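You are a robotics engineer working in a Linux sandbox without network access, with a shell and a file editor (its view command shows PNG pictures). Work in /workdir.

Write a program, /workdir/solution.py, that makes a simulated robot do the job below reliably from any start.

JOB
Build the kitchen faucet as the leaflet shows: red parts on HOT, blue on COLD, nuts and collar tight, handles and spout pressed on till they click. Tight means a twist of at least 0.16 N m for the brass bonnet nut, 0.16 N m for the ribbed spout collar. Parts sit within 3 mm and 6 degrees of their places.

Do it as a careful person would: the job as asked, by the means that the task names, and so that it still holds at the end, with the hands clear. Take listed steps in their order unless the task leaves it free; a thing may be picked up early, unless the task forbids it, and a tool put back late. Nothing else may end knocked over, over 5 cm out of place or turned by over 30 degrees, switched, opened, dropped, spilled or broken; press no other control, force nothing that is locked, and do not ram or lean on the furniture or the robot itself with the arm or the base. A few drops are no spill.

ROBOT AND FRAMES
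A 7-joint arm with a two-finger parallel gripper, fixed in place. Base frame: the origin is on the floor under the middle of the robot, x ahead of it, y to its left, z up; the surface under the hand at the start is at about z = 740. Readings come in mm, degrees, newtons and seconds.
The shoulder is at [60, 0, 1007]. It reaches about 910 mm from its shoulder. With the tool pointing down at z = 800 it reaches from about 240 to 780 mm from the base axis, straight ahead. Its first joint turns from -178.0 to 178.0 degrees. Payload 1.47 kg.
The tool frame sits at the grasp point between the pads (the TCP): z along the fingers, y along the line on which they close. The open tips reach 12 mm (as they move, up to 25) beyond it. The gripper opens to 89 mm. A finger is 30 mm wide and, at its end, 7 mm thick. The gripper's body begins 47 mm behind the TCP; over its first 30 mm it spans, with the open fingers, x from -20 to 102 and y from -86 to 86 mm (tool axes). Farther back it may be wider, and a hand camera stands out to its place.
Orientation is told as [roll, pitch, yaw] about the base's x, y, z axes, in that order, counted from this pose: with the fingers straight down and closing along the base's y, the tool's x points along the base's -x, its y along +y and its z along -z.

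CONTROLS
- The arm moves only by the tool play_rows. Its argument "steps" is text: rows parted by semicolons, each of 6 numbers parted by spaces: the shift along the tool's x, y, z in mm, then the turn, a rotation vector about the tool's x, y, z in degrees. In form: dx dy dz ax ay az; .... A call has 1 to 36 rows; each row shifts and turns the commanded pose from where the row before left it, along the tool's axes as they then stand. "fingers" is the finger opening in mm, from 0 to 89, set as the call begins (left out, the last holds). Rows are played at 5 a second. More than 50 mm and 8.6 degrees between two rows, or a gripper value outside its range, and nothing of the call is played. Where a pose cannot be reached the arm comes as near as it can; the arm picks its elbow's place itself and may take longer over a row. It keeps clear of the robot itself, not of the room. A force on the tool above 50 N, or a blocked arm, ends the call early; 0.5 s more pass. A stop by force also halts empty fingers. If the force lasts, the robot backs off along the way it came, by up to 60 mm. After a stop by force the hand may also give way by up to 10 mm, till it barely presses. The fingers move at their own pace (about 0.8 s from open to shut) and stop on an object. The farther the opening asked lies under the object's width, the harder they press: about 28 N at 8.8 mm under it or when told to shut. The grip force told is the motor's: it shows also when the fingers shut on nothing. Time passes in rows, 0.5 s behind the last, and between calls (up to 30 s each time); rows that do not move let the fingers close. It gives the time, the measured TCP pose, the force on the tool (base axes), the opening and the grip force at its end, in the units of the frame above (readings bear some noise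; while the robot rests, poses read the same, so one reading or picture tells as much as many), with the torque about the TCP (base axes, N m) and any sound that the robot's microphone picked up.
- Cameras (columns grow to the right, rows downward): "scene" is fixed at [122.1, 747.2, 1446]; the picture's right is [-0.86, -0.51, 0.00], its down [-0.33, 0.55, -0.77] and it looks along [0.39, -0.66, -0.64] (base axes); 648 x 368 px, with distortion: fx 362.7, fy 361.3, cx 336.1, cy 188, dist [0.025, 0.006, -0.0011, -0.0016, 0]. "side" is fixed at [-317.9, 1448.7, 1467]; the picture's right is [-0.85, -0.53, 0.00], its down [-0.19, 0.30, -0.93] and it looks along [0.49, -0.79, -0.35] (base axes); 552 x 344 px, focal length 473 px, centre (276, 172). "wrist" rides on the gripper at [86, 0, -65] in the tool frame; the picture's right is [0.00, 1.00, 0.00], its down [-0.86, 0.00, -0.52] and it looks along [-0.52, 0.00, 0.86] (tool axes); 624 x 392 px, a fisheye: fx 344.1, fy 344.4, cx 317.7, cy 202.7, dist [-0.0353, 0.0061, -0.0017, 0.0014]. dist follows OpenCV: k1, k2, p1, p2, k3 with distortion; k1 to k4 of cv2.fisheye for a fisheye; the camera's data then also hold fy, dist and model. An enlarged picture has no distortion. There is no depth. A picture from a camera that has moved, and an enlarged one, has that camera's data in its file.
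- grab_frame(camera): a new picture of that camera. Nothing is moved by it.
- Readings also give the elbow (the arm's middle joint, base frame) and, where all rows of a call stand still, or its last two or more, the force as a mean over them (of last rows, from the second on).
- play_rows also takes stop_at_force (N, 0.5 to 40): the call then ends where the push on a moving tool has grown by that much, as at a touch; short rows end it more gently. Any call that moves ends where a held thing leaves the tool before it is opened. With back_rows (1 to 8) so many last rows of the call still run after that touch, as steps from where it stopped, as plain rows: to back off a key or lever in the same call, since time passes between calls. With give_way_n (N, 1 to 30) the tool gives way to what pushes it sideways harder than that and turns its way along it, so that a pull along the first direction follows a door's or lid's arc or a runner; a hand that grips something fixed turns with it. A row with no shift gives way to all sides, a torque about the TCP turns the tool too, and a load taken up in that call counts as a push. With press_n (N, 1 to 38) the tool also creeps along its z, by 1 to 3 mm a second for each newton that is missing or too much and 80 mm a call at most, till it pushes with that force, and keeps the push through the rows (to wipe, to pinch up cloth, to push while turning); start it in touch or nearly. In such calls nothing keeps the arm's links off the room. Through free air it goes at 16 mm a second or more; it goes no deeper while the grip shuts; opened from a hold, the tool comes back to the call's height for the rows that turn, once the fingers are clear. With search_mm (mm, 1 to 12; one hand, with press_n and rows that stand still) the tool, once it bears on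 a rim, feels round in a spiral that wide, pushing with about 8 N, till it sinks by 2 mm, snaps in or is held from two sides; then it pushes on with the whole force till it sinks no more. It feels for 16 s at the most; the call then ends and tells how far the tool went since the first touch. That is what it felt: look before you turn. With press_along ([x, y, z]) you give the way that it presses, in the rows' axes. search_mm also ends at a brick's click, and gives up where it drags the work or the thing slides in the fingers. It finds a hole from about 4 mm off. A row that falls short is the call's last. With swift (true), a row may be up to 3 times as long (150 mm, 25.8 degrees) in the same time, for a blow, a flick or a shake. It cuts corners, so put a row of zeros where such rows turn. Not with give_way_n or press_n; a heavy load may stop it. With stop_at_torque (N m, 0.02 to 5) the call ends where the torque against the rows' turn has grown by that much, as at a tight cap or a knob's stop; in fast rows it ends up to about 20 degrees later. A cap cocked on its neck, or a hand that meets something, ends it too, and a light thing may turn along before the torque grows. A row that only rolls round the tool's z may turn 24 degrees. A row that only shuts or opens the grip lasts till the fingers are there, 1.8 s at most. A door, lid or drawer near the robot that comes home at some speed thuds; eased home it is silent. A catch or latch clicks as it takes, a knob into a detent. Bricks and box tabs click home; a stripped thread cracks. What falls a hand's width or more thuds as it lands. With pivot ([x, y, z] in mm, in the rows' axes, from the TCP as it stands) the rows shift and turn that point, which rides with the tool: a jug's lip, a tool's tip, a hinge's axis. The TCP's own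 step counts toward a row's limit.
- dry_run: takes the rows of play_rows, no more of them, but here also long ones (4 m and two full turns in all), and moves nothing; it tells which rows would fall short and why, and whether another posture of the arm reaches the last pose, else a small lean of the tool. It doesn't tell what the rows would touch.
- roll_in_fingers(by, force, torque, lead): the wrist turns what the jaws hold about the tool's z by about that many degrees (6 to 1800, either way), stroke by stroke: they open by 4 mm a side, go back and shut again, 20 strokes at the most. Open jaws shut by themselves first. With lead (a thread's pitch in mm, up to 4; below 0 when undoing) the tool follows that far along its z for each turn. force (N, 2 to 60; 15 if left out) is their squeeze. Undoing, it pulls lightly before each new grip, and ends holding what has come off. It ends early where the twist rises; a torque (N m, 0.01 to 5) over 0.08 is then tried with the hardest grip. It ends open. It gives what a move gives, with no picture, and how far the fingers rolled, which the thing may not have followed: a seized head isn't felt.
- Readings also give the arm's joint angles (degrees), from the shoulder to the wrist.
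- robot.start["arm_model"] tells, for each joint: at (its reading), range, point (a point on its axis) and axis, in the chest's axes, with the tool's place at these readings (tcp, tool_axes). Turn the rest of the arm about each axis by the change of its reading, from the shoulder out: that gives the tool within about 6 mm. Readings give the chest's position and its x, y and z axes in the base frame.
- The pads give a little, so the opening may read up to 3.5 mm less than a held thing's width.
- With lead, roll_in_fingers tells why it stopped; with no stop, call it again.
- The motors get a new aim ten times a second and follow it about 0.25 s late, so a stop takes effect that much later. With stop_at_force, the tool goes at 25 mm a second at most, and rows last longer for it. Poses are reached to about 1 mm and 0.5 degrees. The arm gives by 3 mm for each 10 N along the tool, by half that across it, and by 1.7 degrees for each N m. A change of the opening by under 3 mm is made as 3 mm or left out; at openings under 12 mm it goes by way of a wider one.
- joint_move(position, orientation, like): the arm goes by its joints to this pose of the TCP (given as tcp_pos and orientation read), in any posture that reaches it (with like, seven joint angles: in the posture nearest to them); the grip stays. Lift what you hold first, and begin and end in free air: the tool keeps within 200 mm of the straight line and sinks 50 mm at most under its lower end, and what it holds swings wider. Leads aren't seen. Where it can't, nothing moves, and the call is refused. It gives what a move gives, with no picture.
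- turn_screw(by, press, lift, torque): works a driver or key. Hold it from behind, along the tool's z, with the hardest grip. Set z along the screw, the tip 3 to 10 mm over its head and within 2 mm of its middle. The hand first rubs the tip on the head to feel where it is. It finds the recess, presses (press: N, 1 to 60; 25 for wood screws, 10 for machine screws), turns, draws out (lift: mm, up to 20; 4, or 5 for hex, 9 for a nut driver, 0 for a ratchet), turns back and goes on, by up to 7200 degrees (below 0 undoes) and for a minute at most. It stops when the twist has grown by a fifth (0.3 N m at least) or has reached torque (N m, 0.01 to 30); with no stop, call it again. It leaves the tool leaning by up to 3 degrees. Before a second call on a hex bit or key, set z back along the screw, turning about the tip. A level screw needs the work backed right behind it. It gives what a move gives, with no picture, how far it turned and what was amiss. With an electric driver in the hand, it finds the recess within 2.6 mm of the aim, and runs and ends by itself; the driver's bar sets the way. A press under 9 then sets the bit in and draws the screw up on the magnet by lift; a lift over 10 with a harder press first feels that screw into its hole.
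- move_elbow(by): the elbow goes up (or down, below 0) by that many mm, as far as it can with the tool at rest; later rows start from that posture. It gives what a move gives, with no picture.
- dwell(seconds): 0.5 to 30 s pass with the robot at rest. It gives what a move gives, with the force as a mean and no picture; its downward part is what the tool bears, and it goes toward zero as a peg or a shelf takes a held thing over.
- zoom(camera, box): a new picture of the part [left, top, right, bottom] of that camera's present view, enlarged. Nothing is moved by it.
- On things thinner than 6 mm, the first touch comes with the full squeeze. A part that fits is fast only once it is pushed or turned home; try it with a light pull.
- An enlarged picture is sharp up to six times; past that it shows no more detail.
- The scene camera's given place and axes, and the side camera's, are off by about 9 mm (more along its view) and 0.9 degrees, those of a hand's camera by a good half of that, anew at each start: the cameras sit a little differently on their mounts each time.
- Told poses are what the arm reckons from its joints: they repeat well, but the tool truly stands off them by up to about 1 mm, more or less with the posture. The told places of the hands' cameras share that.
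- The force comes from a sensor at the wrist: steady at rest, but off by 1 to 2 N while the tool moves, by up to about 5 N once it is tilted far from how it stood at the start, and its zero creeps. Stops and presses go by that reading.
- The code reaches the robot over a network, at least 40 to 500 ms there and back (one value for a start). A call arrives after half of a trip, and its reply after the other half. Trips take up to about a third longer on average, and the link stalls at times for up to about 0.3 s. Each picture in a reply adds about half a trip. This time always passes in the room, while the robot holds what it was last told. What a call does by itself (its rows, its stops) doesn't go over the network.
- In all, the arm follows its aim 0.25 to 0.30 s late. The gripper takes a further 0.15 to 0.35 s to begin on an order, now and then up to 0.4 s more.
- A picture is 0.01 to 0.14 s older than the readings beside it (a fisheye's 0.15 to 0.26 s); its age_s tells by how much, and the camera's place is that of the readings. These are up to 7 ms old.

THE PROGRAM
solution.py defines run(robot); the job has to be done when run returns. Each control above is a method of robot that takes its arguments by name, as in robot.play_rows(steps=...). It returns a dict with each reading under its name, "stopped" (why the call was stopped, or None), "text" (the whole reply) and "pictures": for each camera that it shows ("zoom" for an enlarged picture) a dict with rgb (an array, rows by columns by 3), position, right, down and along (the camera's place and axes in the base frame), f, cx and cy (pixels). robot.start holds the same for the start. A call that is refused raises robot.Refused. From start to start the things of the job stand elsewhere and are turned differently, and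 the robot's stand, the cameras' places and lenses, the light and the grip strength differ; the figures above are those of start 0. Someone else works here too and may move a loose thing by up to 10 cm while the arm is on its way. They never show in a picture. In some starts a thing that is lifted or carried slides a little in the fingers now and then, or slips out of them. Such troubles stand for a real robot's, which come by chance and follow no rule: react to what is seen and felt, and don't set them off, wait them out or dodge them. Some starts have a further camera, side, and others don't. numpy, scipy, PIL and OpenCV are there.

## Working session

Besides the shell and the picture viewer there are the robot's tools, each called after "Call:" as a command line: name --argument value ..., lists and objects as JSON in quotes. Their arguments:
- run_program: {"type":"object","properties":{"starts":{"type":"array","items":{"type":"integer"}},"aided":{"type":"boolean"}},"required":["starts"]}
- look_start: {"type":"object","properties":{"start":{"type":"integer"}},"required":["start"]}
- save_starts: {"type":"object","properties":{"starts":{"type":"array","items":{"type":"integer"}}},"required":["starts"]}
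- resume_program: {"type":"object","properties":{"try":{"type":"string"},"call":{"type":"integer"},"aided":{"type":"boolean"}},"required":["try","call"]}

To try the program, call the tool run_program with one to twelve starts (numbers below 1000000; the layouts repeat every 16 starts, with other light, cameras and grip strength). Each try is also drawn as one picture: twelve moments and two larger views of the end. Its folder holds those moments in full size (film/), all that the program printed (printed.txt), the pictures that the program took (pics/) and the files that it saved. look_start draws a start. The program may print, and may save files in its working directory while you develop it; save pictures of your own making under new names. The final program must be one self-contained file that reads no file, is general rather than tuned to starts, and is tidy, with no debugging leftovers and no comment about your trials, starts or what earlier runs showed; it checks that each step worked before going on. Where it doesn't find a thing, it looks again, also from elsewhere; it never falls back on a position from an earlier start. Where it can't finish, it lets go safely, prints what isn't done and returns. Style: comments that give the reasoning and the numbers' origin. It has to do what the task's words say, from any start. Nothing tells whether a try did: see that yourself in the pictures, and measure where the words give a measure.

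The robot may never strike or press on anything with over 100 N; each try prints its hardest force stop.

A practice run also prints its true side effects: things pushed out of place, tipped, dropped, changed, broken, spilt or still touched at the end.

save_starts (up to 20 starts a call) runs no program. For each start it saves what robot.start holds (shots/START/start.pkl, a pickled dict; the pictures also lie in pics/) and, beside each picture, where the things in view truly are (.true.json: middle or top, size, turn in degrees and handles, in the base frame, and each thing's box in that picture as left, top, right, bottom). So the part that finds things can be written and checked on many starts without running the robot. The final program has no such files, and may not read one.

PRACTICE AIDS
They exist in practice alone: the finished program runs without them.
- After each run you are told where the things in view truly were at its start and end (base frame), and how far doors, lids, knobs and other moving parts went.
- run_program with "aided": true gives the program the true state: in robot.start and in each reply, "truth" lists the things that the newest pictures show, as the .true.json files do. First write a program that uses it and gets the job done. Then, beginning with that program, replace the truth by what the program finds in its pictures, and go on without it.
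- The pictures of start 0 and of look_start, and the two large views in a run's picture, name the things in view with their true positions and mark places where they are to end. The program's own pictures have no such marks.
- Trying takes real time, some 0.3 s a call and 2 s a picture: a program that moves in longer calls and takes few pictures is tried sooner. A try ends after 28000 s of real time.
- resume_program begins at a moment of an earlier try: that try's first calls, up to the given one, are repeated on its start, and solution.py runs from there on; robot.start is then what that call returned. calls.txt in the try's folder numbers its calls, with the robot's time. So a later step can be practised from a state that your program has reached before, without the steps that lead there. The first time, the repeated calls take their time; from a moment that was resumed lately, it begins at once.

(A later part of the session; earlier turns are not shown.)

```bash
cd /workdir && cat dev/src/60_bench* dev/src/70_grips*
```

```text
# ---------------------------------------------------------------- knowing the bench

LOOSE_KINDS = ('plate', 'cartridge', 'nut', 'collar', 'bell', 'handle')


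class Bench:
    """What stands where, and the looking that finds it out."""

    def __init__(self, robot):
        self.arm = Arm(robot, self.solids)
        self.things = []
        self.level = NOMINAL_BENCH
        self.deck = self.hot_side = None
        self.mapped = False

    def blocks(self, without=()):
        held = self.arm.load and self.arm.load[0]
        blocks = [] if self.deck is None else placed(self.deck.frame, NEXT_WORKPLACE)
        return blocks + [b for thing in self.things for b in thing.blocks if thing is not held and thing not in without]

    def solids(self, without=()):
        # Until the tall things are mapped, all is taken to be as tall as the leaflet. After
        # that the bench is set 6 mm low, so that tips meant to be near it do not count as a hit.
        top = self.level + (-6 if self.mapped else SHAPES['leaflet'].height)
        return Solids(self.blocks(without) + [block((0, 0, top - 500), (3000, 3000, 500))])

    def go_to_see(self, target, distances, cost, blocks=()):
        """Moves the camera to where it sees a point; False if there is no such place."""
        try:
            self.arm.travel(self.arm.viewpoint(target, distances, cost, blocks), 89)
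        except Unreachable:
            return False
        return True

    def look_at(self, thing, frame, margin):
        """An enlarged picture of a thing; of the long plate only the part near the hand."""
        points = carry(frame, thing.shape.skin)
        near = length((points - self.arm.pose[:3, 3])[:, :2]) < 95
        if thing.kind == 'plate' and near.mean() > 0.4 and self.arm.pose[2, 3] < frame[2, 3] + 150:
            points = points[near]
        return self.arm.look(points + lattice((-margin, margin), (-margin, margin))[:, None])

    def find_deck(self):
        """Sweeps round the robot from high up until the deck shows."""
        arm = self.arm
        here = arm.polar(arm.pose)[1]
        arm.straight(pose(arm.from_polar([400, here, 1130, 0, 0, 0])[0, :3, 3], arm.pose[:3, :3]))
        arm.take_posture(arm.from_polar([400, here, 1130, 0, 22, 0])[0])
        for reach, pitch, first in ((400, 22, 0), (430, 36, 20), (340, 5, 0)):
            for azimuth in first + np.array([0, 40, -40, 80, -80]):
                arm.travel(arm.from_polar([reach, azimuth, 1130, 0, pitch, 0])[0], 89)
                score, frame, side = spot_deck(arm.look())
                if score > 0.35 and self.calibrate(frame):
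                    self.hot_side = side
                    return
        raise Missing('the deck was not found')

    def calibrate(self, frame):
        """Fits the deck's pose and the camera's mount together, from views turned and tilted against each other."""
        arm, shape, views, whole = self.arm, SHAPES['deck'], [], []
        mount, leeway = np.zeros(6), (20, 20, 20, 0, 0, 5)
        for wanted_heading, wanted_pitch in ((0, 30), (0, 0), (60, 45), (120, 15), (0, 60), (-60, 15), (-120, 0)):
            target = carry(frame, (-20, 0, 15))
            if not self.go_to_see(target, (300, 350, 400), lambda heading, pitch, back:
                                  0.5 * abs(heading - wanted_heading) + abs(pitch - wanted_pitch)):
                continue
            view = arm.look(carry(frame, lattice((-75, 30), (-140, 140), (0, 35))))
            views.append(view)
            # Each view is first matched by itself, since the mount's error may shift it by 15 mm.
            own, _ = search(shape, [view], turned(frame, spread(2, 1)),
                            lattice(spread(16, 2), spread(16, 2), spread(12, 4)), grain=2.5)
            own, _ = fit(shape, [view], own, (5, 5, 8, 1, 1, 2), reaches=(2.5, 1.5, 1))
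            if agreement(shape, [view], own, lattice())[0] < 0.35:
                views.pop()
                if not views:
                    return False
                continue
            view.matched = view.project(carry(own, shape.points))
            frame, mount = join_views(views, frame, mount)
            arm.mount = mount
            if len(views) % 2:
                whole.append(arm.look())
        if len(views) >= 4:
            frame, arm.mount = fit(shape, views, frame, leeway, reaches=(1.2, 0.8), mount=mount)
        if len(views) < 4 or agreement(shape, views, frame, lattice())[0] < 0.4:
            arm.mount = np.zeros(6)
            return False
        shifts = []
        for view in whole:
            view.set_mount(arm.mount)
            own = match(Thing('deck'), frame, [view], (), 5)
            shifts.append(view.project(own[:3, 3]) - view.project(frame[:3, 3]))
        arm.lens_shift = np.median(shifts, 0)
        trace('lens', np.array(shifts).ravel())
        self.deck = Thing('deck', frame)
        self.things = [self.deck]
        self.level = frame[2, 3] - DECK_HEIGHT
        return True

    def calibrate_closely(self):
        """Refits the deck and the mount from just over the pipes.

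        From afar, a fifth of a degree in the arm's reckoning already puts them over 1 mm off.
        Seen with the hand turned different ways, a pipe is found relative to the fingers' axis.
        """
        arm, frame, shape, views = self.arm, self.deck.frame, self.deck.shape, []
        for side, heading, pitch, height in ((1, -120, 0, 45), (1, 0, 0, 35), (1, 120, 0, 45), (0, 90, 0, 90), (0, 0, 30, 40),
                                             (0, 0, -25, 50), (-1, 120, 0, 45), (-1, 0, 0, 35), (-1, -120, 0, 45)):
            top = carry(frame, (0, side * VALVE_SPACING, MIDDLE_TOP))
            axes = tool_axes(bearing(top - arm.kinematics.shoulder) + heading, pitch)
            goal = pose(top - height * axes[:, 2], axes)
            if arm.clearance([goal], 89, self.solids())[0] > 6:
                arm.travel(goal, 89)
                views.append(arm.look(carry(frame, lattice((-60, 20), side * VALVE_SPACING + np.array((-25, 25)), (0, 35)))))
        blocks = self.blocks([self.deck])
        better, _ = search(shape, views, [frame], lattice(spread(4, 0.5), spread(4, 0.5)), blocks)
        # The deck's height is kept: from straight above, it cannot be told from the camera's.
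        better, mount = fit(shape, views, better, (3, 3, 0, 0, 0, 1), blocks, (1.5, 0.9, 0.6, 0.4), mount=arm.mount)
        trace('close calibration', len(views), (better - frame)[:3, 3], mount - arm.mount, mount, agreement(shape, views, better, lattice(), blocks, 0.4))
        if len(views) < 4 or agreement(shape, views, better, lattice(), blocks)[0] < 0.3:
            return
        arm.mount = mount
        for thing in self.things:       # all was seen from afar, with much the same error
            if thing.frame is not None:
                thing.frame = better @ inverse(frame) @ thing.frame

    def tour(self, stations, distances=(390, 440, 500, 560)):
        """Whole pictures of some spots (x, y), each from a given lean and side; all in the deck's frame."""
        views = []
        for x, y, lean, side in stations:
            target = carry(self.deck.frame, (x, y, -DECK_HEIGHT))
            way = self.deck.frame[:3, :3] @ turn('z', side) @ turn('y', lean) @ UP
            if self.go_to_see(target, distances, seen_from(way)):
                views.append(self.arm.look())
        return views

    def survey(self, parts):
        """Maps the fixtures, then the loose parts."""
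        leaflet, holder, spout = Thing('leaflet'), Thing('holder'), next(p for p in parts if p.kind == 'spout')
        self.things += [leaflet, holder] + parts
        views = []
        for stations in TOURS:
            views += self.tour(stations)
            self.identify([thing for thing in (leaflet, holder) if thing.frame is None], views)
            if holder.frame is not None and spout.frame is None:
                self.find_spout(spout, views)
            self.mapped = all(thing.frame is not None for thing in (leaflet, holder, spout))
            self.identify([part for part in parts if part.frame is None and part is not spout], views)
            if not self.lost():
                return
        raise Missing('not found: ' + ', '.join(map(str, self.lost())))

    def lost(self):
        return [thing for thing in self.things if thing.frame is None]

    def loose(self):
        """The parts that stand on the bench at known places."""
        held = self.arm.load and self.arm.load[0]
        return [thing for thing in self.things if thing.kind in LOOSE_KINDS and thing.frame is not None
                and not thing.mounted and thing is not held]

    def lose(self, thing):
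        thing.frame, thing.last_seen, thing.mounted = None, thing.middle, False

    def take_stock(self, views, things):
        """Strikes off the map those things whose places the pictures show empty."""
        for thing in things:
            blocks = self.blocks([thing])
            clear = [view for view in views if length(view.eye - thing.middle) < 450 and
                     len(view.edges(thing.shape, thing.frame, blocks)[0]) > 0.6 * len(thing.shape.points)]
            if clear and not thing.fallen and merit(thing, match(thing, thing.frame, clear, blocks, 3), clear, blocks) < 0.7:
                trace('gone', thing)
                self.lose(thing)

    def seek(self):
        """Looks for the things that were moved or dropped: round where they were last, then all over."""
        views = []
        for stations, distances in self.search_plan():
            views += self.tour(stations, distances)
            self.take_stock(views, self.loose())
            for thing in self.lost():
                if thing.kind == 'spout':
                    self.find_spout(thing, views)
            self.identify([thing for thing in self.lost() if thing.kind != 'spout'], views, anyhow=True)
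            if not self.lost():
                return
        raise Missing('not found: ' + ', '.join(map(str, self.lost())))

    def search_plan(self):
        places = [carry(inverse(self.deck.frame), thing.last_seen)[:2] for thing in self.lost()]
        for x, y in places:
            yield ((x, y, 0, 0), (x, y, 35, 180)), (300, 350, 400, 460)
            yield ((x, y, 30, 90), (x, y, 30, 270)), (300, 350, 400, 460)
        for stations in TOURS:
            yield stations, (390, 440, 500, 560)

    def chart(self, views):
        return Chart(shifted(self.deck.frame, -DECK_HEIGHT * UP), 360, 540, views, self.blocks())

    def identify(self, wanted, views, anyhow=False):
        """Gives each wanted thing the best match in the pictures that no other thing explains.

        Where no match is good enough, the likely ones get a close look.
        anyhow: the things may have fallen over, which only a close look can tell.
        """
        chart, blocks, matches = self.chart(views), self.blocks(), []
        for thing in {str(thing): thing for thing in wanted}.values():
            for rank, frame in enumerate(self.candidates(thing, chart)):
                if not self.taken(thing, frame):
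                    frame = match(thing, frame, views, blocks, 40 if thing.kind == 'leaflet' else 4)
                    score = merit(thing, frame, views, blocks)
                    if anyhow and thing.kind in FALLEN:
                        score = min(0.8 + 0.05 * (score - rank), 0.99)
                    matches.append((score, str(thing), frame))
        for score, name, frame in sorted(matches, key=lambda item: -item[0]):
            thing = next((thing for thing in wanted if str(thing) == name and thing.frame is None), None)
            if thing is None or score < 0.6 or self.taken(thing, frame):
                continue
            if score < 1 and thing.kind in LOOSE_KINDS:
                frame, score = self.check_closely(thing, frame)
            if score > 1:
                thing.frame = frame

    def check_closely(self, thing, frame):
        """Matches a thing in an enlarged picture from above. Returns its pose and the match's merit."""
        blocks, reach = self.blocks(), 16 if thing.kind in FALLEN else 6
        if not self.go_to_see(carry(frame, thing.shape.middle), (300, 350, 400, 460), seen_from(UP), blocks):
            return frame, 0.0
        view = self.look_at(thing, frame, 2 * reach)
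        frame, score = self.match_loose(thing, frame, view, reach)
        trace('checked', thing, view.number, frame[:2, 3], round(lean_of(frame)), round(score, 2))
        return frame, score

    def match_loose(self, thing, frame, view, reach):
        """A loose thing's pose near a rough one, standing or fallen over, and the match's merit."""
        blocks = self.blocks([thing])
        place = upright(*carry(frame, thing.shape.middle)[:2], self.level)
        frames = [match(thing, frame if lean_of(frame) < 20 else place, [view], blocks, reach)]
        if thing.kind in FALLEN:
            frames += match_fallen(thing, place, [view], blocks, reach)
        # Among so many poses a wrong one reaches 0.3 by chance; the right one reaches about 0.6.
        scores = [agreement(thing.shape, [view], frame, lattice(), blocks, 0.5)[0] for frame in frames]
        trace('   rests', np.array(scores))
        frame = frames[int(np.argmax(scores)) if max(scores) > 0.38 else 0]
        return frame, merit(thing, frame, [view], blocks)

    def candidates(self, thing, chart):
        if thing.colour:
            return chart.by_colour(thing.colour, round(thing.shape.paint[0, 2]), 5)
        if thing.kind == 'leaflet':     # it faces the worker, as the deck's labels do
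            behind = inverse(self.deck.frame)
            return [frame for frame in chart.by_edges(thing.shape, 30, spread(40, 1.25)) if (behind @ frame)[0, 3] > 0][:8]
        if thing.kind == 'holder':      # it is screwed to the bench, square to the deck
            return chart.by_edges(thing.shape, 4, (0, 90, 180, 270))
        return chart.by_edges(thing.shape, 5)

    def taken(self, thing, frame):
        """Whether the thing would cut into a known one there."""
        return Solids(self.blocks([thing])).distance(carry(frame, thing.shape.skin)).min() < -2

    def find_spout(self, spout, views):
        """It stands in the holder's hole, free to swivel, and leans toward its mouth."""
        holder = next(thing for thing in self.things if thing.kind == 'holder')
        blocks = self.blocks([holder])
        frames = [frame @ pose(axes=turn('y', 2)) for frame in turned(holder.frame, np.arange(0, 360, 2))]
        frame, _ = search(spout.shape, views, frames, lattice(), blocks, 2.5)
        frame, _ = fit(spout.shape, views, frame, (0.5, 0.5, 0.5, 0.3, 0.3, 4), blocks, (3, 2, 1))
        if merit(spout, frame, views, blocks) > 1:
            spout.frame = frame


def join_views(views, frame, mount):
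    """The deck's pose and the mount that best explain where each view shows the deck."""
    points = SHAPES['deck'].points

    def misses(values):
        now = carry(frame @ upright(*values[:4]), points[::8])
        for view in views:
            view.set_mount(values[4:])
        return np.concatenate([values[4:] / MOUNT_LEEWAY] + [(view.project(now) - view.matched[::8]).ravel() for view in views])

    values = least_squares(misses, np.r_[np.zeros(4), mount], loss='soft_l1', f_scale=2).x
    misses(values)
    return frame @ upright(*values[:4]), values[4:]


# Stations for Bench.tour. The first tour looks down all round the deck and under its front
# edge; the others are for what that one missed, from other places and sides.
TOURS = (((-140, 280, 0, 0), (-80, 0, 30, 180), (-140, -280, 0, 0), (130, -330, 0, 0), (130, 0, 0, 0), (130, 300, 0, 0)),
         ((0, 250, 30, 120), (-80, 100, 40, 150), (-80, -100, 40, 210), (0, -220, 30, 240), (100, -100, 20, 270), (100, 100, 20, 90)),
         ((250, 420, 15, 180), (-220, 420, 0, 0), (-230, 0, 0, 0), (-220, -420, 0, 0), (250, -420, 15, 180), (0, 0, 55, 180)))


# ---------------------------------------------------------------- choosing a grip

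class Grip:
    """One way to take a thing. hold: the tool's pose in the thing's frame."""

    def __init__(self, cost, width, point, heading, pitch, aside=0.0, spare=14.0, depth=None):
        """point: where the pads' lowest corner is to be; aside: how far off their middle the thing is held.

        With a depth, the point instead lies between the pads, that far behind their tips.
        """
        self.pitch, self.width, self.opening = pitch, width, width + spare
        # Fingers straight down slip least; a narrow opening or the pad's edge leave less room for error.
        self.cost = cost + abs(pitch) + 2 * abs(aside) + 2 * max(0, 14 - spare)
        sine, axes = math.sin(math.radians(pitch)), tool_axes(heading, pitch)
        if depth is None:
            # A tilted pad meets the thing near its low corner, so that as much of it as can be bears.
            across, depth = -10.5 * math.sin(math.radians(2 * pitch)), 0
            point = point + (15 * abs(sine) + across * sine) * UP + aside * turn('z', heading)[:, 0]
        else:
            across = -aside
        self.hold = pose(point - axes @ (across, 0, tip_reach(width) - depth), axes)
        self.way = self.reach = None        # the way out to free air, and its length


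PITCHES = (0, 10, -10, 20, -20, 30, -30, 40, -40, 50, 60)
ALL_ROUND = range(0, 360, 15)


def family(cost, width, point, headings, asides=(0,), pitches=PITCHES, spares=(14, 8), depth=None):
    return [Grip(cost, width, point, *rest, depth) for rest in itertools.product(headings, pitches, asides, spares)]


@functools.cache
def grips_for(kind, fallen=False):
    """Deep grips cost least, since a thing may slide down between the pads by 15 mm and more."""
    between, along = np.arange(45, 360, 90), np.arange(0, 360, 90)      # a handle's knobs
    if fallen:      # the hand leans one way to take it and the other way to stand it up
        slants = (30, -30, 40, -40, 50, -50, 60, -60, 70, -70)
        if kind == 'cartridge':
            return [grip for z in (24, 27) for grip in family(z, 20, z * UP, (0, 180), (-10, 10), slants[2:], depth=6)]
        return [grip for depth in (14, 10) for width, headings in ((45, between), (58, along))
                for grip in family(-3 * depth, width, HANDLE_HUB, headings, pitches=slants, depth=depth)]
    if kind == 'plate':
        return [grip for x in spread(30, 15) for grip in family(0.5 * abs(x), 56, (x, 0, 1.5), (0, 180), pitches=PITCHES[:5])]
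    if kind == 'spout':
        # Best from above, so deep that the palm is 4 mm over the bend: the pads slide at about
        # 25 N, and then the palm pushes on. Else at the root of the bend, or from aside by the stem.
        return (family(0, 18, (4, 0, SPOUT_STEM - 18), (0, 180), pitches=(0,), spares=(24,))
                + family(30, 18, (4, 0, SPOUT_STEM), (0, 180), pitches=PITCHES[1:7], spares=(24,))
                + family(0, 18, (0, 0, 100), ALL_ROUND, (7,), (45, 60, 75), (24,)))
    if kind == 'cartridge':     # by its neck; all below that goes into the pipe
        return family(0, 16, (0, 0, 29), ALL_ROUND, spread(10, 5))
    if kind == 'nut':           # by its flats, or less well a little askew
        flats = np.arange(0, 360, 60)
        return (family(0, 34, (0, 0, 1.5), flats, spread(10, 5))
                + family(30, 35.5, (0, 0, 1.5), np.r_[flats - 12, flats + 12], spread(10, 5), spares=(11,)))
    if kind == 'handle':        # with two knobs on the two edges of each pad, else by the ends of two knobs
        return (family(0, 45, HANDLE_HUB, between, pitches=PITCHES[:5], depth=17)
                + family(20, 45, HANDLE_HUB, between, pitches=PITCHES[:1], depth=7)
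                + family(20, 45, HANDLE_HUB, between, pitches=PITCHES[1:3], depth=10)
                + family(20, 58, HANDLE_HUB, along, spread(5, 5), depth=15)
                + family(45, 58, HANDLE_HUB, along, spread(5, 5), depth=7)
                + family(45, 58, HANDLE_HUB, np.r_[along - 12, along + 12], spread(5, 5), depth=15)
                + family(70, 58, HANDLE_HUB, np.r_[along - 12, along + 12], spread(5, 5), PITCHES[:5], depth=7)
                + family(100, 58, HANDLE_HUB, np.r_[along - 12, along, along + 12], spread(10, 5), PITCHES[:3], depth=4.5))
    width = {'collar': 38, 'bell': 49}[kind]
    return (family(0, width, (0, 0, 2.5), ALL_ROUND, spread(10, 5))
            + family(30, width, (0, 0, 16), ALL_ROUND, spread(10, 5), spares=(8,)))


def hook_for(heading, pitch):
    """The shut fingers, leaning, with their low corner 7 mm deep in the plate's middle hole.

    At that depth the corner is about 16 by 14 mm across, in a hole of 29 mm.
    """
    hook, axes = Grip(0, 0, (0, 0, 0), heading, pitch, spare=0), tool_axes(heading, pitch)
    middle = 7 / math.tan(math.radians(2 * pitch))      # of that section, from the corner
    hook.hold = pose(5 * UP - middle * turn('z', heading)[:, 0] - axes @ (-15, 0, tip_reach(0)), axes)
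    return hook
```

```bash
cd /workdir && cat dev/src/80_hand*
```

```text
# ---------------------------------------------------------------- taking and setting down

SAFE_HEIGHT = 80.0      # over the bench; the tallest loose part is 62 mm high
SPOUT_LIFT = 75.0       # its spigot is 37 mm long
SQUEEZE = 12.0          # mm under a thing's width; 8.8 already give the full 28 N


class Hand(Bench):
    """Takes things up, sets them down and makes room for that."""

    def __init__(self, robot):
        super().__init__(robot)
        self.opening = 89.0     # to which the fingers open when they let go
        self.reserved = []      # blocks over parts of the bench that are to stay free

    def choose_grip(self, thing, seats=(), without=()):
        """The cheapest grip that has room where the thing stands and at one of the seats; else None."""
        arm, solids, best = self.arm, self.solids([thing, *without]), (np.inf, None)
        for grip in sorted(grips_for(thing.kind, thing.fallen), key=lambda grip: grip.cost):
            if grip.cost >= best[0]:
                break
            tool = thing.frame @ grip.hold
            room = arm.room([tool], grip.opening, solids)[0]
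            if room < 1.5 or lowest_point(tool, grip.width) < self.level + 1:
                continue
            room = min(room, arm.room([tool], grip.width, solids)[0])
            cost = grip.cost + arm.strain(tool) + 0.03 * abs(arm.polar(tool)[3])
            if cost + 6 * max(0, 6 - room) >= best[0] or not arm.kinematics.solve([tool])[1][0]:
                continue
            room = min(room, self.way_out(thing, grip, solids))
            cost += 6 * max(0, 6 - room)
            if room > 1.5 and cost < best[0]:
                eye = carry(shifted(tool, grip.reach * grip.way), CAMERA_PLACE)
                cost += 20 * solids.hide(carry(thing.frame, thing.shape.points), eye).mean()
                cost += min([self.seat_cost(grip.hold, grip.opening, seat, solids) for seat in seats] or [0])
                if cost < best[0]:
                    best = cost, grip
        trace('grip', thing, round(best[0], 1), best[1] and (best[1].pitch, best[1].width, best[1].opening, best[1].cost))
        return best[1]

    def way_out(self, thing, grip, solids):
        """Picks the straight way between the grip and free air. Returns the room along it."""
        arm, tool, best = self.arm, thing.frame @ grip.hold, -np.inf
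        if thing.kind == 'spout':
            # It leaves its hole along its stem. From aside, the hand has to come in under its bend.
            lift = SPOUT_LIFT * thing.frame[:3, 2]
            grip.way, grip.reach = (unit(lift), SPOUT_LIFT) if grip.pitch < 45 else (-tool[:3, 2], 60.0)
            frames = [shifted(tool, share * grip.reach * grip.way) for share in np.linspace(0, 1, 5)]
            room = arm.clearance(frames + [shifted(tool, lift)], grip.opening, solids).min()
            return room if grip.pitch < 45 else min(room, arm.room(frames, grip.opening, Solids(thing.blocks)).min())
        # The way may lean along the pads: with the hand, or a little against it, out from under an edge.
        pitch = arm.polar(tool)[4]
        back = unit(tool[:3, 0] * (1, 1, 0)) * (1 if pitch < -1 else -1)
        for lean in np.radians(sorted({0, round(abs(pitch)), 25, 45}) + [10, -10]):
            way = math.cos(lean) * UP + math.sin(lean) * back
            frames = [shifted(tool, share * SAFE_HEIGHT / way[2] * way) for share in np.linspace(0, 1, 9)]
            # The thing may stand in touch with something, but must not be drawn into it.
            gaps = [solids.distance(carry(frame @ inverse(grip.hold), thing.shape.skin)).min() for frame in frames]
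            room = min(arm.clearance(frames, grip.opening, solids).min(), min(gaps[1:]) + max(0, 3 - gaps[0]))
            if room > best + 0.5:
                best, grip.way, grip.reach = room, way, SAFE_HEIGHT / way[2]
            if room > 5:
                break
        return best

    def seat_cost(self, hold, opening, seat, solids):
        """What it costs to bring a thing down onto a seat with this hold; inf if it cannot be done."""
        arm, tool = self.arm, seat @ hold
        room = arm.room([tool], opening, solids)[0]
        if room > 1 and arm.strain(tool) < 15 and lowest_point(tool, opening - 8) > self.level + 1:
            room = min(room, arm.clearance([shifted(tool, z * UP) for z in (0, 30, 75)], opening, solids).min())
            if room > 1:
                return arm.strain(tool) + 0.05 * abs(arm.polar(tool)[3]) + 3 * max(0, 4 - room)
        return np.inf

    def best_seat(self, seats):
        """The seat that suits the thing as it is held now."""
        hold, solids = inverse(self.arm.load[1]), self.solids()
        costs = [self.seat_cost(hold, self.opening, seat, solids) for seat in seats]
        if np.isinf(min(costs)):
            raise Unreachable(f'no room to set the {self.arm.load[0]} down')
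        return seats[int(np.argmin(costs))]

    def still_there(self, thing):
        """Refits a thing in a close picture. It may have been moved since it was seen."""
        view, blocks = self.look_at(thing, thing.frame, 8), self.blocks([thing])
        if len(view.edges(thing.shape, thing.frame, blocks)[0]) < 0.3 * len(thing.shape.points):
            trace('hidden', thing)
            return True                 # hidden from here; the grip will tell
        if thing.kind == 'spout':
            frame = match_spout(thing.frame, [view], blocks)
            score = merit(thing, frame, [view], blocks)
        else:
            frame, score = self.match_loose(thing, thing.frame, view, 5)
        trace('close', thing, view.number, round(score, 2), (inverse(thing.frame) @ frame)[:3, 3], round(apart(thing.frame, frame)[1], 1))
        if score > 0.8:
            thing.frame = frame
        return score > 0.8

    def approach(self, thing, choose):
        """Goes over the thing, and makes sure that it and its neighbours are where the map has them."""
        arm = self.arm
        for _ in range(6):
            grip, expected = choose(), thing.frame
            if grip is None:
                raise Unreachable(f'no grip for the {thing}')
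            self.way_out(thing, grip, self.solids([thing]))
            arm.travel(shifted(thing.frame @ grip.hold, grip.reach * grip.way), grip.opening)
            near = [other for other in self.loose() if other is not thing and length(other.middle - thing.middle) < 200]
            if near:
                self.take_stock([arm.look()], near)
            if not self.still_there(thing):
                self.lose(thing)
            if self.lost():
                self.seek()
            elif np.all(np.array(apart(expected, thing.frame)) < (2, 5)):
                return grip
        raise Trouble(f'the {thing} does not keep its place')

    def reach_in(self, thing, grip):
        """From over the thing down into the grip's pose, stopping at any touch.

        Someone may move the thing at the last moment, and a light part tips over before a touch
        is felt. So it is looked at once more, just before the tips pass its top.
        """
        arm, tool = self.arm, thing.frame @ grip.hold
        free = shifted(tool, grip.reach * grip.way)
        arm.settle(free, within=1.0)
        over = (carry(thing.frame, thing.shape.skin)[:, 2].max() + 5 - lowest_point(tool, grip.opening)) / max(grip.way[2], 0.1)
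        if over < grip.reach and not thing.mounted:
            expected = thing.frame
            if arm.straight(shifted(tool, over * grip.way), stop_at_force=LIGHT_TOUCH) or not self.still_there(thing) \
                    or np.any(np.array(apart(thing.frame, expected)) > (3, 8)):
                arm.straight(free)
                raise Trouble(f'the {thing} is not where it was')
            tool = shifted(tool, (thing.frame - expected)[:3, 3])
        if arm.straight(tool, stop_at_force=LIGHT_TOUCH) and apart(arm.pose, tool)[0] > 3:
            arm.straight(free)
            raise Trouble(f'the hand met something on its way to the {thing}')
        arm.settle(tool, within=0.8)

    def grasp(self, thing, grip):
        """From over the thing, reaches in and shuts the fingers on it."""
        arm = self.arm
        self.reach_in(thing, grip)
        arm.fingers(max(0, grip.width - SQUEEZE))
        gap = arm.gap
        if not -4.5 < gap - grip.width < 3:
            arm.fingers(grip.opening)
            arm.straight(shifted(arm.pose, grip.reach * grip.way))
            raise Trouble(f'the fingers stopped at {gap} mm, which is not the {thing}')
        # The pads have drawn it to their middle.
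        planned, hold = inverse(grip.hold), inverse(arm.pose) @ thing.frame
        arm.load = thing, pose((hold[0, 3], planned[1, 3], hold[2, 3]), planned[:3, :3])
        self.opening = grip.opening

    def take(self, thing, seats=()):
        """Lifts a thing into free air with a grip that suits one of the seats."""
        arm = self.arm
        grip = self.approach(thing, lambda: self.choose_grip(thing, seats))
        self.grasp(thing, grip)
        start, tare = arm.pose, arm.force
        free = shifted(start, SPOUT_LIFT * thing.frame[:3, 2] if thing.kind == 'spout' else grip.reach * grip.way)
        for _ in range(6):
            if not arm.straight(free, stop_at_force=10):
                break
            # A jolt in the fingers ends a lift too. A side load pries the spout fast in its hole; it is eased.
            load = arm.force - tare
            trace('lift stopped', load)
            if length(load) > 25:
                break
            ease = 0.25 * load * (1, 1, 0) * (length(load[:2]) > 2)
            arm.straight(shifted(arm.pose, ease))
            free = shifted(free, ease)
        stuck = apart(arm.pose, free)[0] > 10
        # What has slid far may hang by little. It is put back and taken anew, if the hand has room for that.
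        slid = not stuck and self.measure_load() > 8 and thing.kind != 'spout'
        back = thing.frame @ inverse(arm.load[1])
        if stuck or slid and arm.clearance([back], grip.opening, self.solids())[0] > 0:
            arm.straight(shifted(back, 4 * UP), stop_at_force=LIGHT_TOUCH)
            arm.push(arm.pose, 3, arm.pose[2, 3] - 8)
            self.let_go(thing.frame)
            raise Trouble(f'the {thing} ' + ('did not come up' if stuck else 'slid in the fingers'))

    def measure_load(self):
        """Fits the held thing's pose in the fingers, where it may have slid. Returns how far it had."""
        arm = self.arm
        thing, hold = arm.load
        view, blocks = self.look_at(thing, arm.pose @ hold, 10), self.blocks()
        was = view.tool @ hold
        frame = match_held(thing, was, view, blocks)
        trace_hold(thing, view, frame, was, merit(thing, frame, [view], blocks))
        if merit(thing, frame, [view], blocks) < 0.6:
            return 0.0                  # glare or the like; the touch will tell
        arm.load = thing, inverse(view.tool) @ frame
        ends = lattice(spread(100, 100) if thing.kind == 'plate' else (0,), (0,), (0, thing.shape.height))
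        return length(carry(frame, ends) - carry(was, ends)).max()

    def hold_at(self, frame):
        """Brings the held thing's foot exactly to a pose near by."""
        arm = self.arm
        thing, hold = arm.load
        ends = lattice((-VALVE_SPACING, VALVE_SPACING) if thing.kind == 'plate' else (0,))
        arm.straight(frame @ inverse(hold), stop_at_force=LIGHT_TOUCH)
        arm.settle(frame @ inverse(hold), carry(hold, ends))

    def bring_over(self, seats, rise):
        """Carries the held thing to `rise` over the best of the seats, and returns that seat."""
        arm = self.arm
        seat = self.best_seat(seats)
        arm.travel(shifted(seat, (rise + 15) * UP) @ inverse(arm.load[1]))
        for _ in range(4):
            if self.measure_load() > 2.5:
                seat = self.best_seat([seat] if len(seats) == 1 else seats)
                arm.travel(shifted(seat, (rise + 15) * UP) @ inverse(arm.load[1]))
            else:
                break
        self.hold_at(shifted(seat, rise * UP))
        return seat

    def let_go(self, frame, rise=SAFE_HEIGHT):
        """Opens and backs away; the thing is then taken to be at `frame`."""
        arm = self.arm
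        arm.load[0].frame, arm.load = frame, None
        arm.fingers(self.opening)
        arm.withdraw(rise)

    def free_spots(self, thing):
        """Places on the bench with much room round them, where the hand gets at a thing from above."""
        bench = shifted(self.deck.frame, -DECK_HEIGHT * UP)
        margin = 35 if thing.kind != 'plate' else 40
        points = carry(bench, lattice(np.arange(BENCH_FRONT + margin, 130, 15), np.arange(BENCH_END + 60, 380, 15)))
        solids = Solids(self.blocks([thing]) + self.reserved)
        # The hand is wider higher up, so tall things count from farther off.
        room = np.min([solids.each(points + z * UP).min(0) - extra for z, extra in ((10, 0), (70, 35), (130, 60))], 0)
        reach = length((points - self.arm.kinematics.shoulder)[:, :2])
        worth = np.minimum(room, 65) - 0.3 * np.maximum(0, np.abs(reach - 470) - 170) - 0.02 * length(points - self.arm.pose[:3, 3])
        spots = []
        for index in np.argsort(-worth):
            if room[index] > 35 and len(spots) < 3 and all(length(points[index] - spot) > 60 for spot in spots):
                spots.append(points[index])
        yaws = (90, 270) if thing.kind == 'plate' else range(0, 360, 45)
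        return [pose(spot, bench[:3, :3] @ turn('z', yaw)) for spot in spots for yaw in yaws]

    def set_down(self):
        """Stands the held thing on a free spot of the bench."""
        arm = self.arm
        seat = self.bring_over(self.free_spots(arm.load[0]), 8)
        arm.push(arm.pose, 3, arm.pose[2, 3] - 16)
        self.let_go(seat)

    def move_aside(self, thing):
        trace('moving aside', thing)
        self.take(thing, self.free_spots(thing))
        self.set_down()

    def make_room(self, thing, seats):
        """Sees to it that the thing can be taken with a grip that suits the seats."""
        for _ in range(5):
            if self.choose_grip(thing, seats):
                return
            if thing.kind == 'plate':
                self.draw_out(thing, seats)
                continue
            # Either it is first stood somewhere else, or up to three neighbours are.
            goals = seats if thing.kind == 'spout' else seats + self.free_spots(thing)
            near = sorted((other for other in self.loose() if other is not thing),
                          key=lambda other: length(other.middle - thing.middle))[:3]
            groups = (group for count in range(4) for group in itertools.combinations(near, count))
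            group = next((group for group in groups if self.choose_grip(thing, goals, group)), None)
            if group is None:
                break
            self.move_aside(next((other for other in group if self.choose_grip(other)), thing))
        self.lose(thing)        # a fresh look may show it otherwise
        raise Trouble(f'there is no room to take the {thing}')

    # A plate that lies close along the deck leaves no room for the far finger. It is
    # drawn out first, with a corner of the shut fingertips hooked into its middle hole.

    def choose_hook(self, plate, shift, without=()):
        """The hook with the most room all along the drag, or None; and that room."""
        arm, solids, best = self.arm, self.solids([plate, *without]), (1.5, None)
        for heading, pitch in itertools.product(spread(45, 15), (30, 40, 50)):
            hook = hook_for(yaw_of(self.deck.frame) - yaw_of(plate.frame) + heading, pitch)
            frames = [shifted(plate.frame @ hook.hold, share * shift) for share in np.linspace(0, 1, 5)]
            frames += [shifted(frames[-1], 40 * UP)]
            if arm.room(frames, 0, solids).min() > best[0]:
                room = min(8, arm.clearance(frames, 0, solids).min(), self.way_out(plate, hook, solids) + 2)
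                room -= 0.02 * (abs(heading) + pitch - 30) + 0.1 * max(map(arm.strain, frames))
                best = max(best, (room, hook), key=lambda item: item[0])
        return best[1]

    def plan_drag(self, plate, seats):
        """The shift that frees the plate and disturbs the fewest parts, and those parts."""
        start, others = plate.frame, [thing for thing in self.loose() if thing is not plate]
        fixed, plans = self.solids([plate] + others), []
        outline_now = carry(start, plate.shape.skin) + 3 * UP
        for x, y in itertools.product(range(-10, -131, -10), spread(80, 20)):
            shift = self.deck.frame[:3, :3] @ (x, y, 0)
            if carry(inverse(self.deck.frame), start[:3, 3] + shift)[0] < BENCH_FRONT + 45:
                continue
            swept = np.vstack([outline_now + share * shift for share in np.linspace(0, 1, 8)[1:]])

            def in_the_way(solids):
                return solids.distance(swept).min() < min(6, solids.distance(outline_now).min() - 0.5)

            if not in_the_way(fixed):
                hit = [thing for thing in others if in_the_way(Solids(thing.blocks))]
                plans.append((length(shift) + 200 * len(hit), shift, hit))
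        try:
            for spare in (0, 1, 2):     # so many more of the nearest parts may have to make room for the hand
                for _, shift, hit in sorted(plans, key=lambda plan: plan[0]):
                    # The plate lags behind the hook by the play in its hole.
                    plate.frame = shifted(start, shift - 12 * unit(shift))
                    rest = sorted((thing for thing in others if thing not in hit), key=lambda thing: length(thing.middle - plate.middle))
                    hit = hit + rest[:spare]
                    if self.choose_grip(plate, seats, hit):
                        plate.frame = start
                        if self.choose_hook(plate, shift, hit):
                            return shift, hit
        finally:
            plate.frame = start
        raise Trouble('the plate cannot be drawn out')

    def draw_out(self, plate, seats):
        arm = self.arm
        shift, in_the_way = self.plan_drag(plate, seats)
        trace('drag', shift, [str(t) for t in in_the_way])
        self.reserved = [b for share in (0, 0.5, 1) for b in placed(shifted(plate.frame, share * shift), plate.shape.blocks)]
        for thing in in_the_way:
            self.move_aside(thing)
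        self.reserved, planned_from = [], plate.frame
        hook = self.approach(plate, lambda: self.choose_hook(plate, shift))
        if in_the_way and self.plan_drag(plate, seats)[1] or apart(planned_from, plate.frame)[0] > 5:
            return                      # things stand otherwise by now; it is planned anew
        self.reach_in(plate, hook)
        before = arm.pose
        arm.straight(shifted(before, shift), step=5, stop_at_force=10)
        went = (arm.pose - before)[:3, 3] * (1, 1, 0)
        arm.straight(shifted(arm.pose, -2 * unit(went)))
        plate.frame = shifted(plate.frame, went - min(6, length(went)) * unit(went))
        arm.straight(shifted(arm.pose, 20 * unit(UP - arm.pose[:3, 2])))
        arm.withdraw(SAFE_HEIGHT)
        views, blocks = [arm.look()], self.blocks([plate])
        frame, _ = search(plate.shape, views, turned(plate.frame, spread(20, 1)), lattice(spread(8, 2), spread(8, 2)), blocks, 2)
        frame = match(plate, frame, views, blocks)
        trace('dragged', round(merit(plate, frame, views, blocks), 2), (frame - plate.frame)[:3, 3], apart(frame, plate.frame))
        if merit(plate, frame, views, blocks) > 0.8:
            plate.frame = frame
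        else:
            self.lose(plate)
            self.seek()
```

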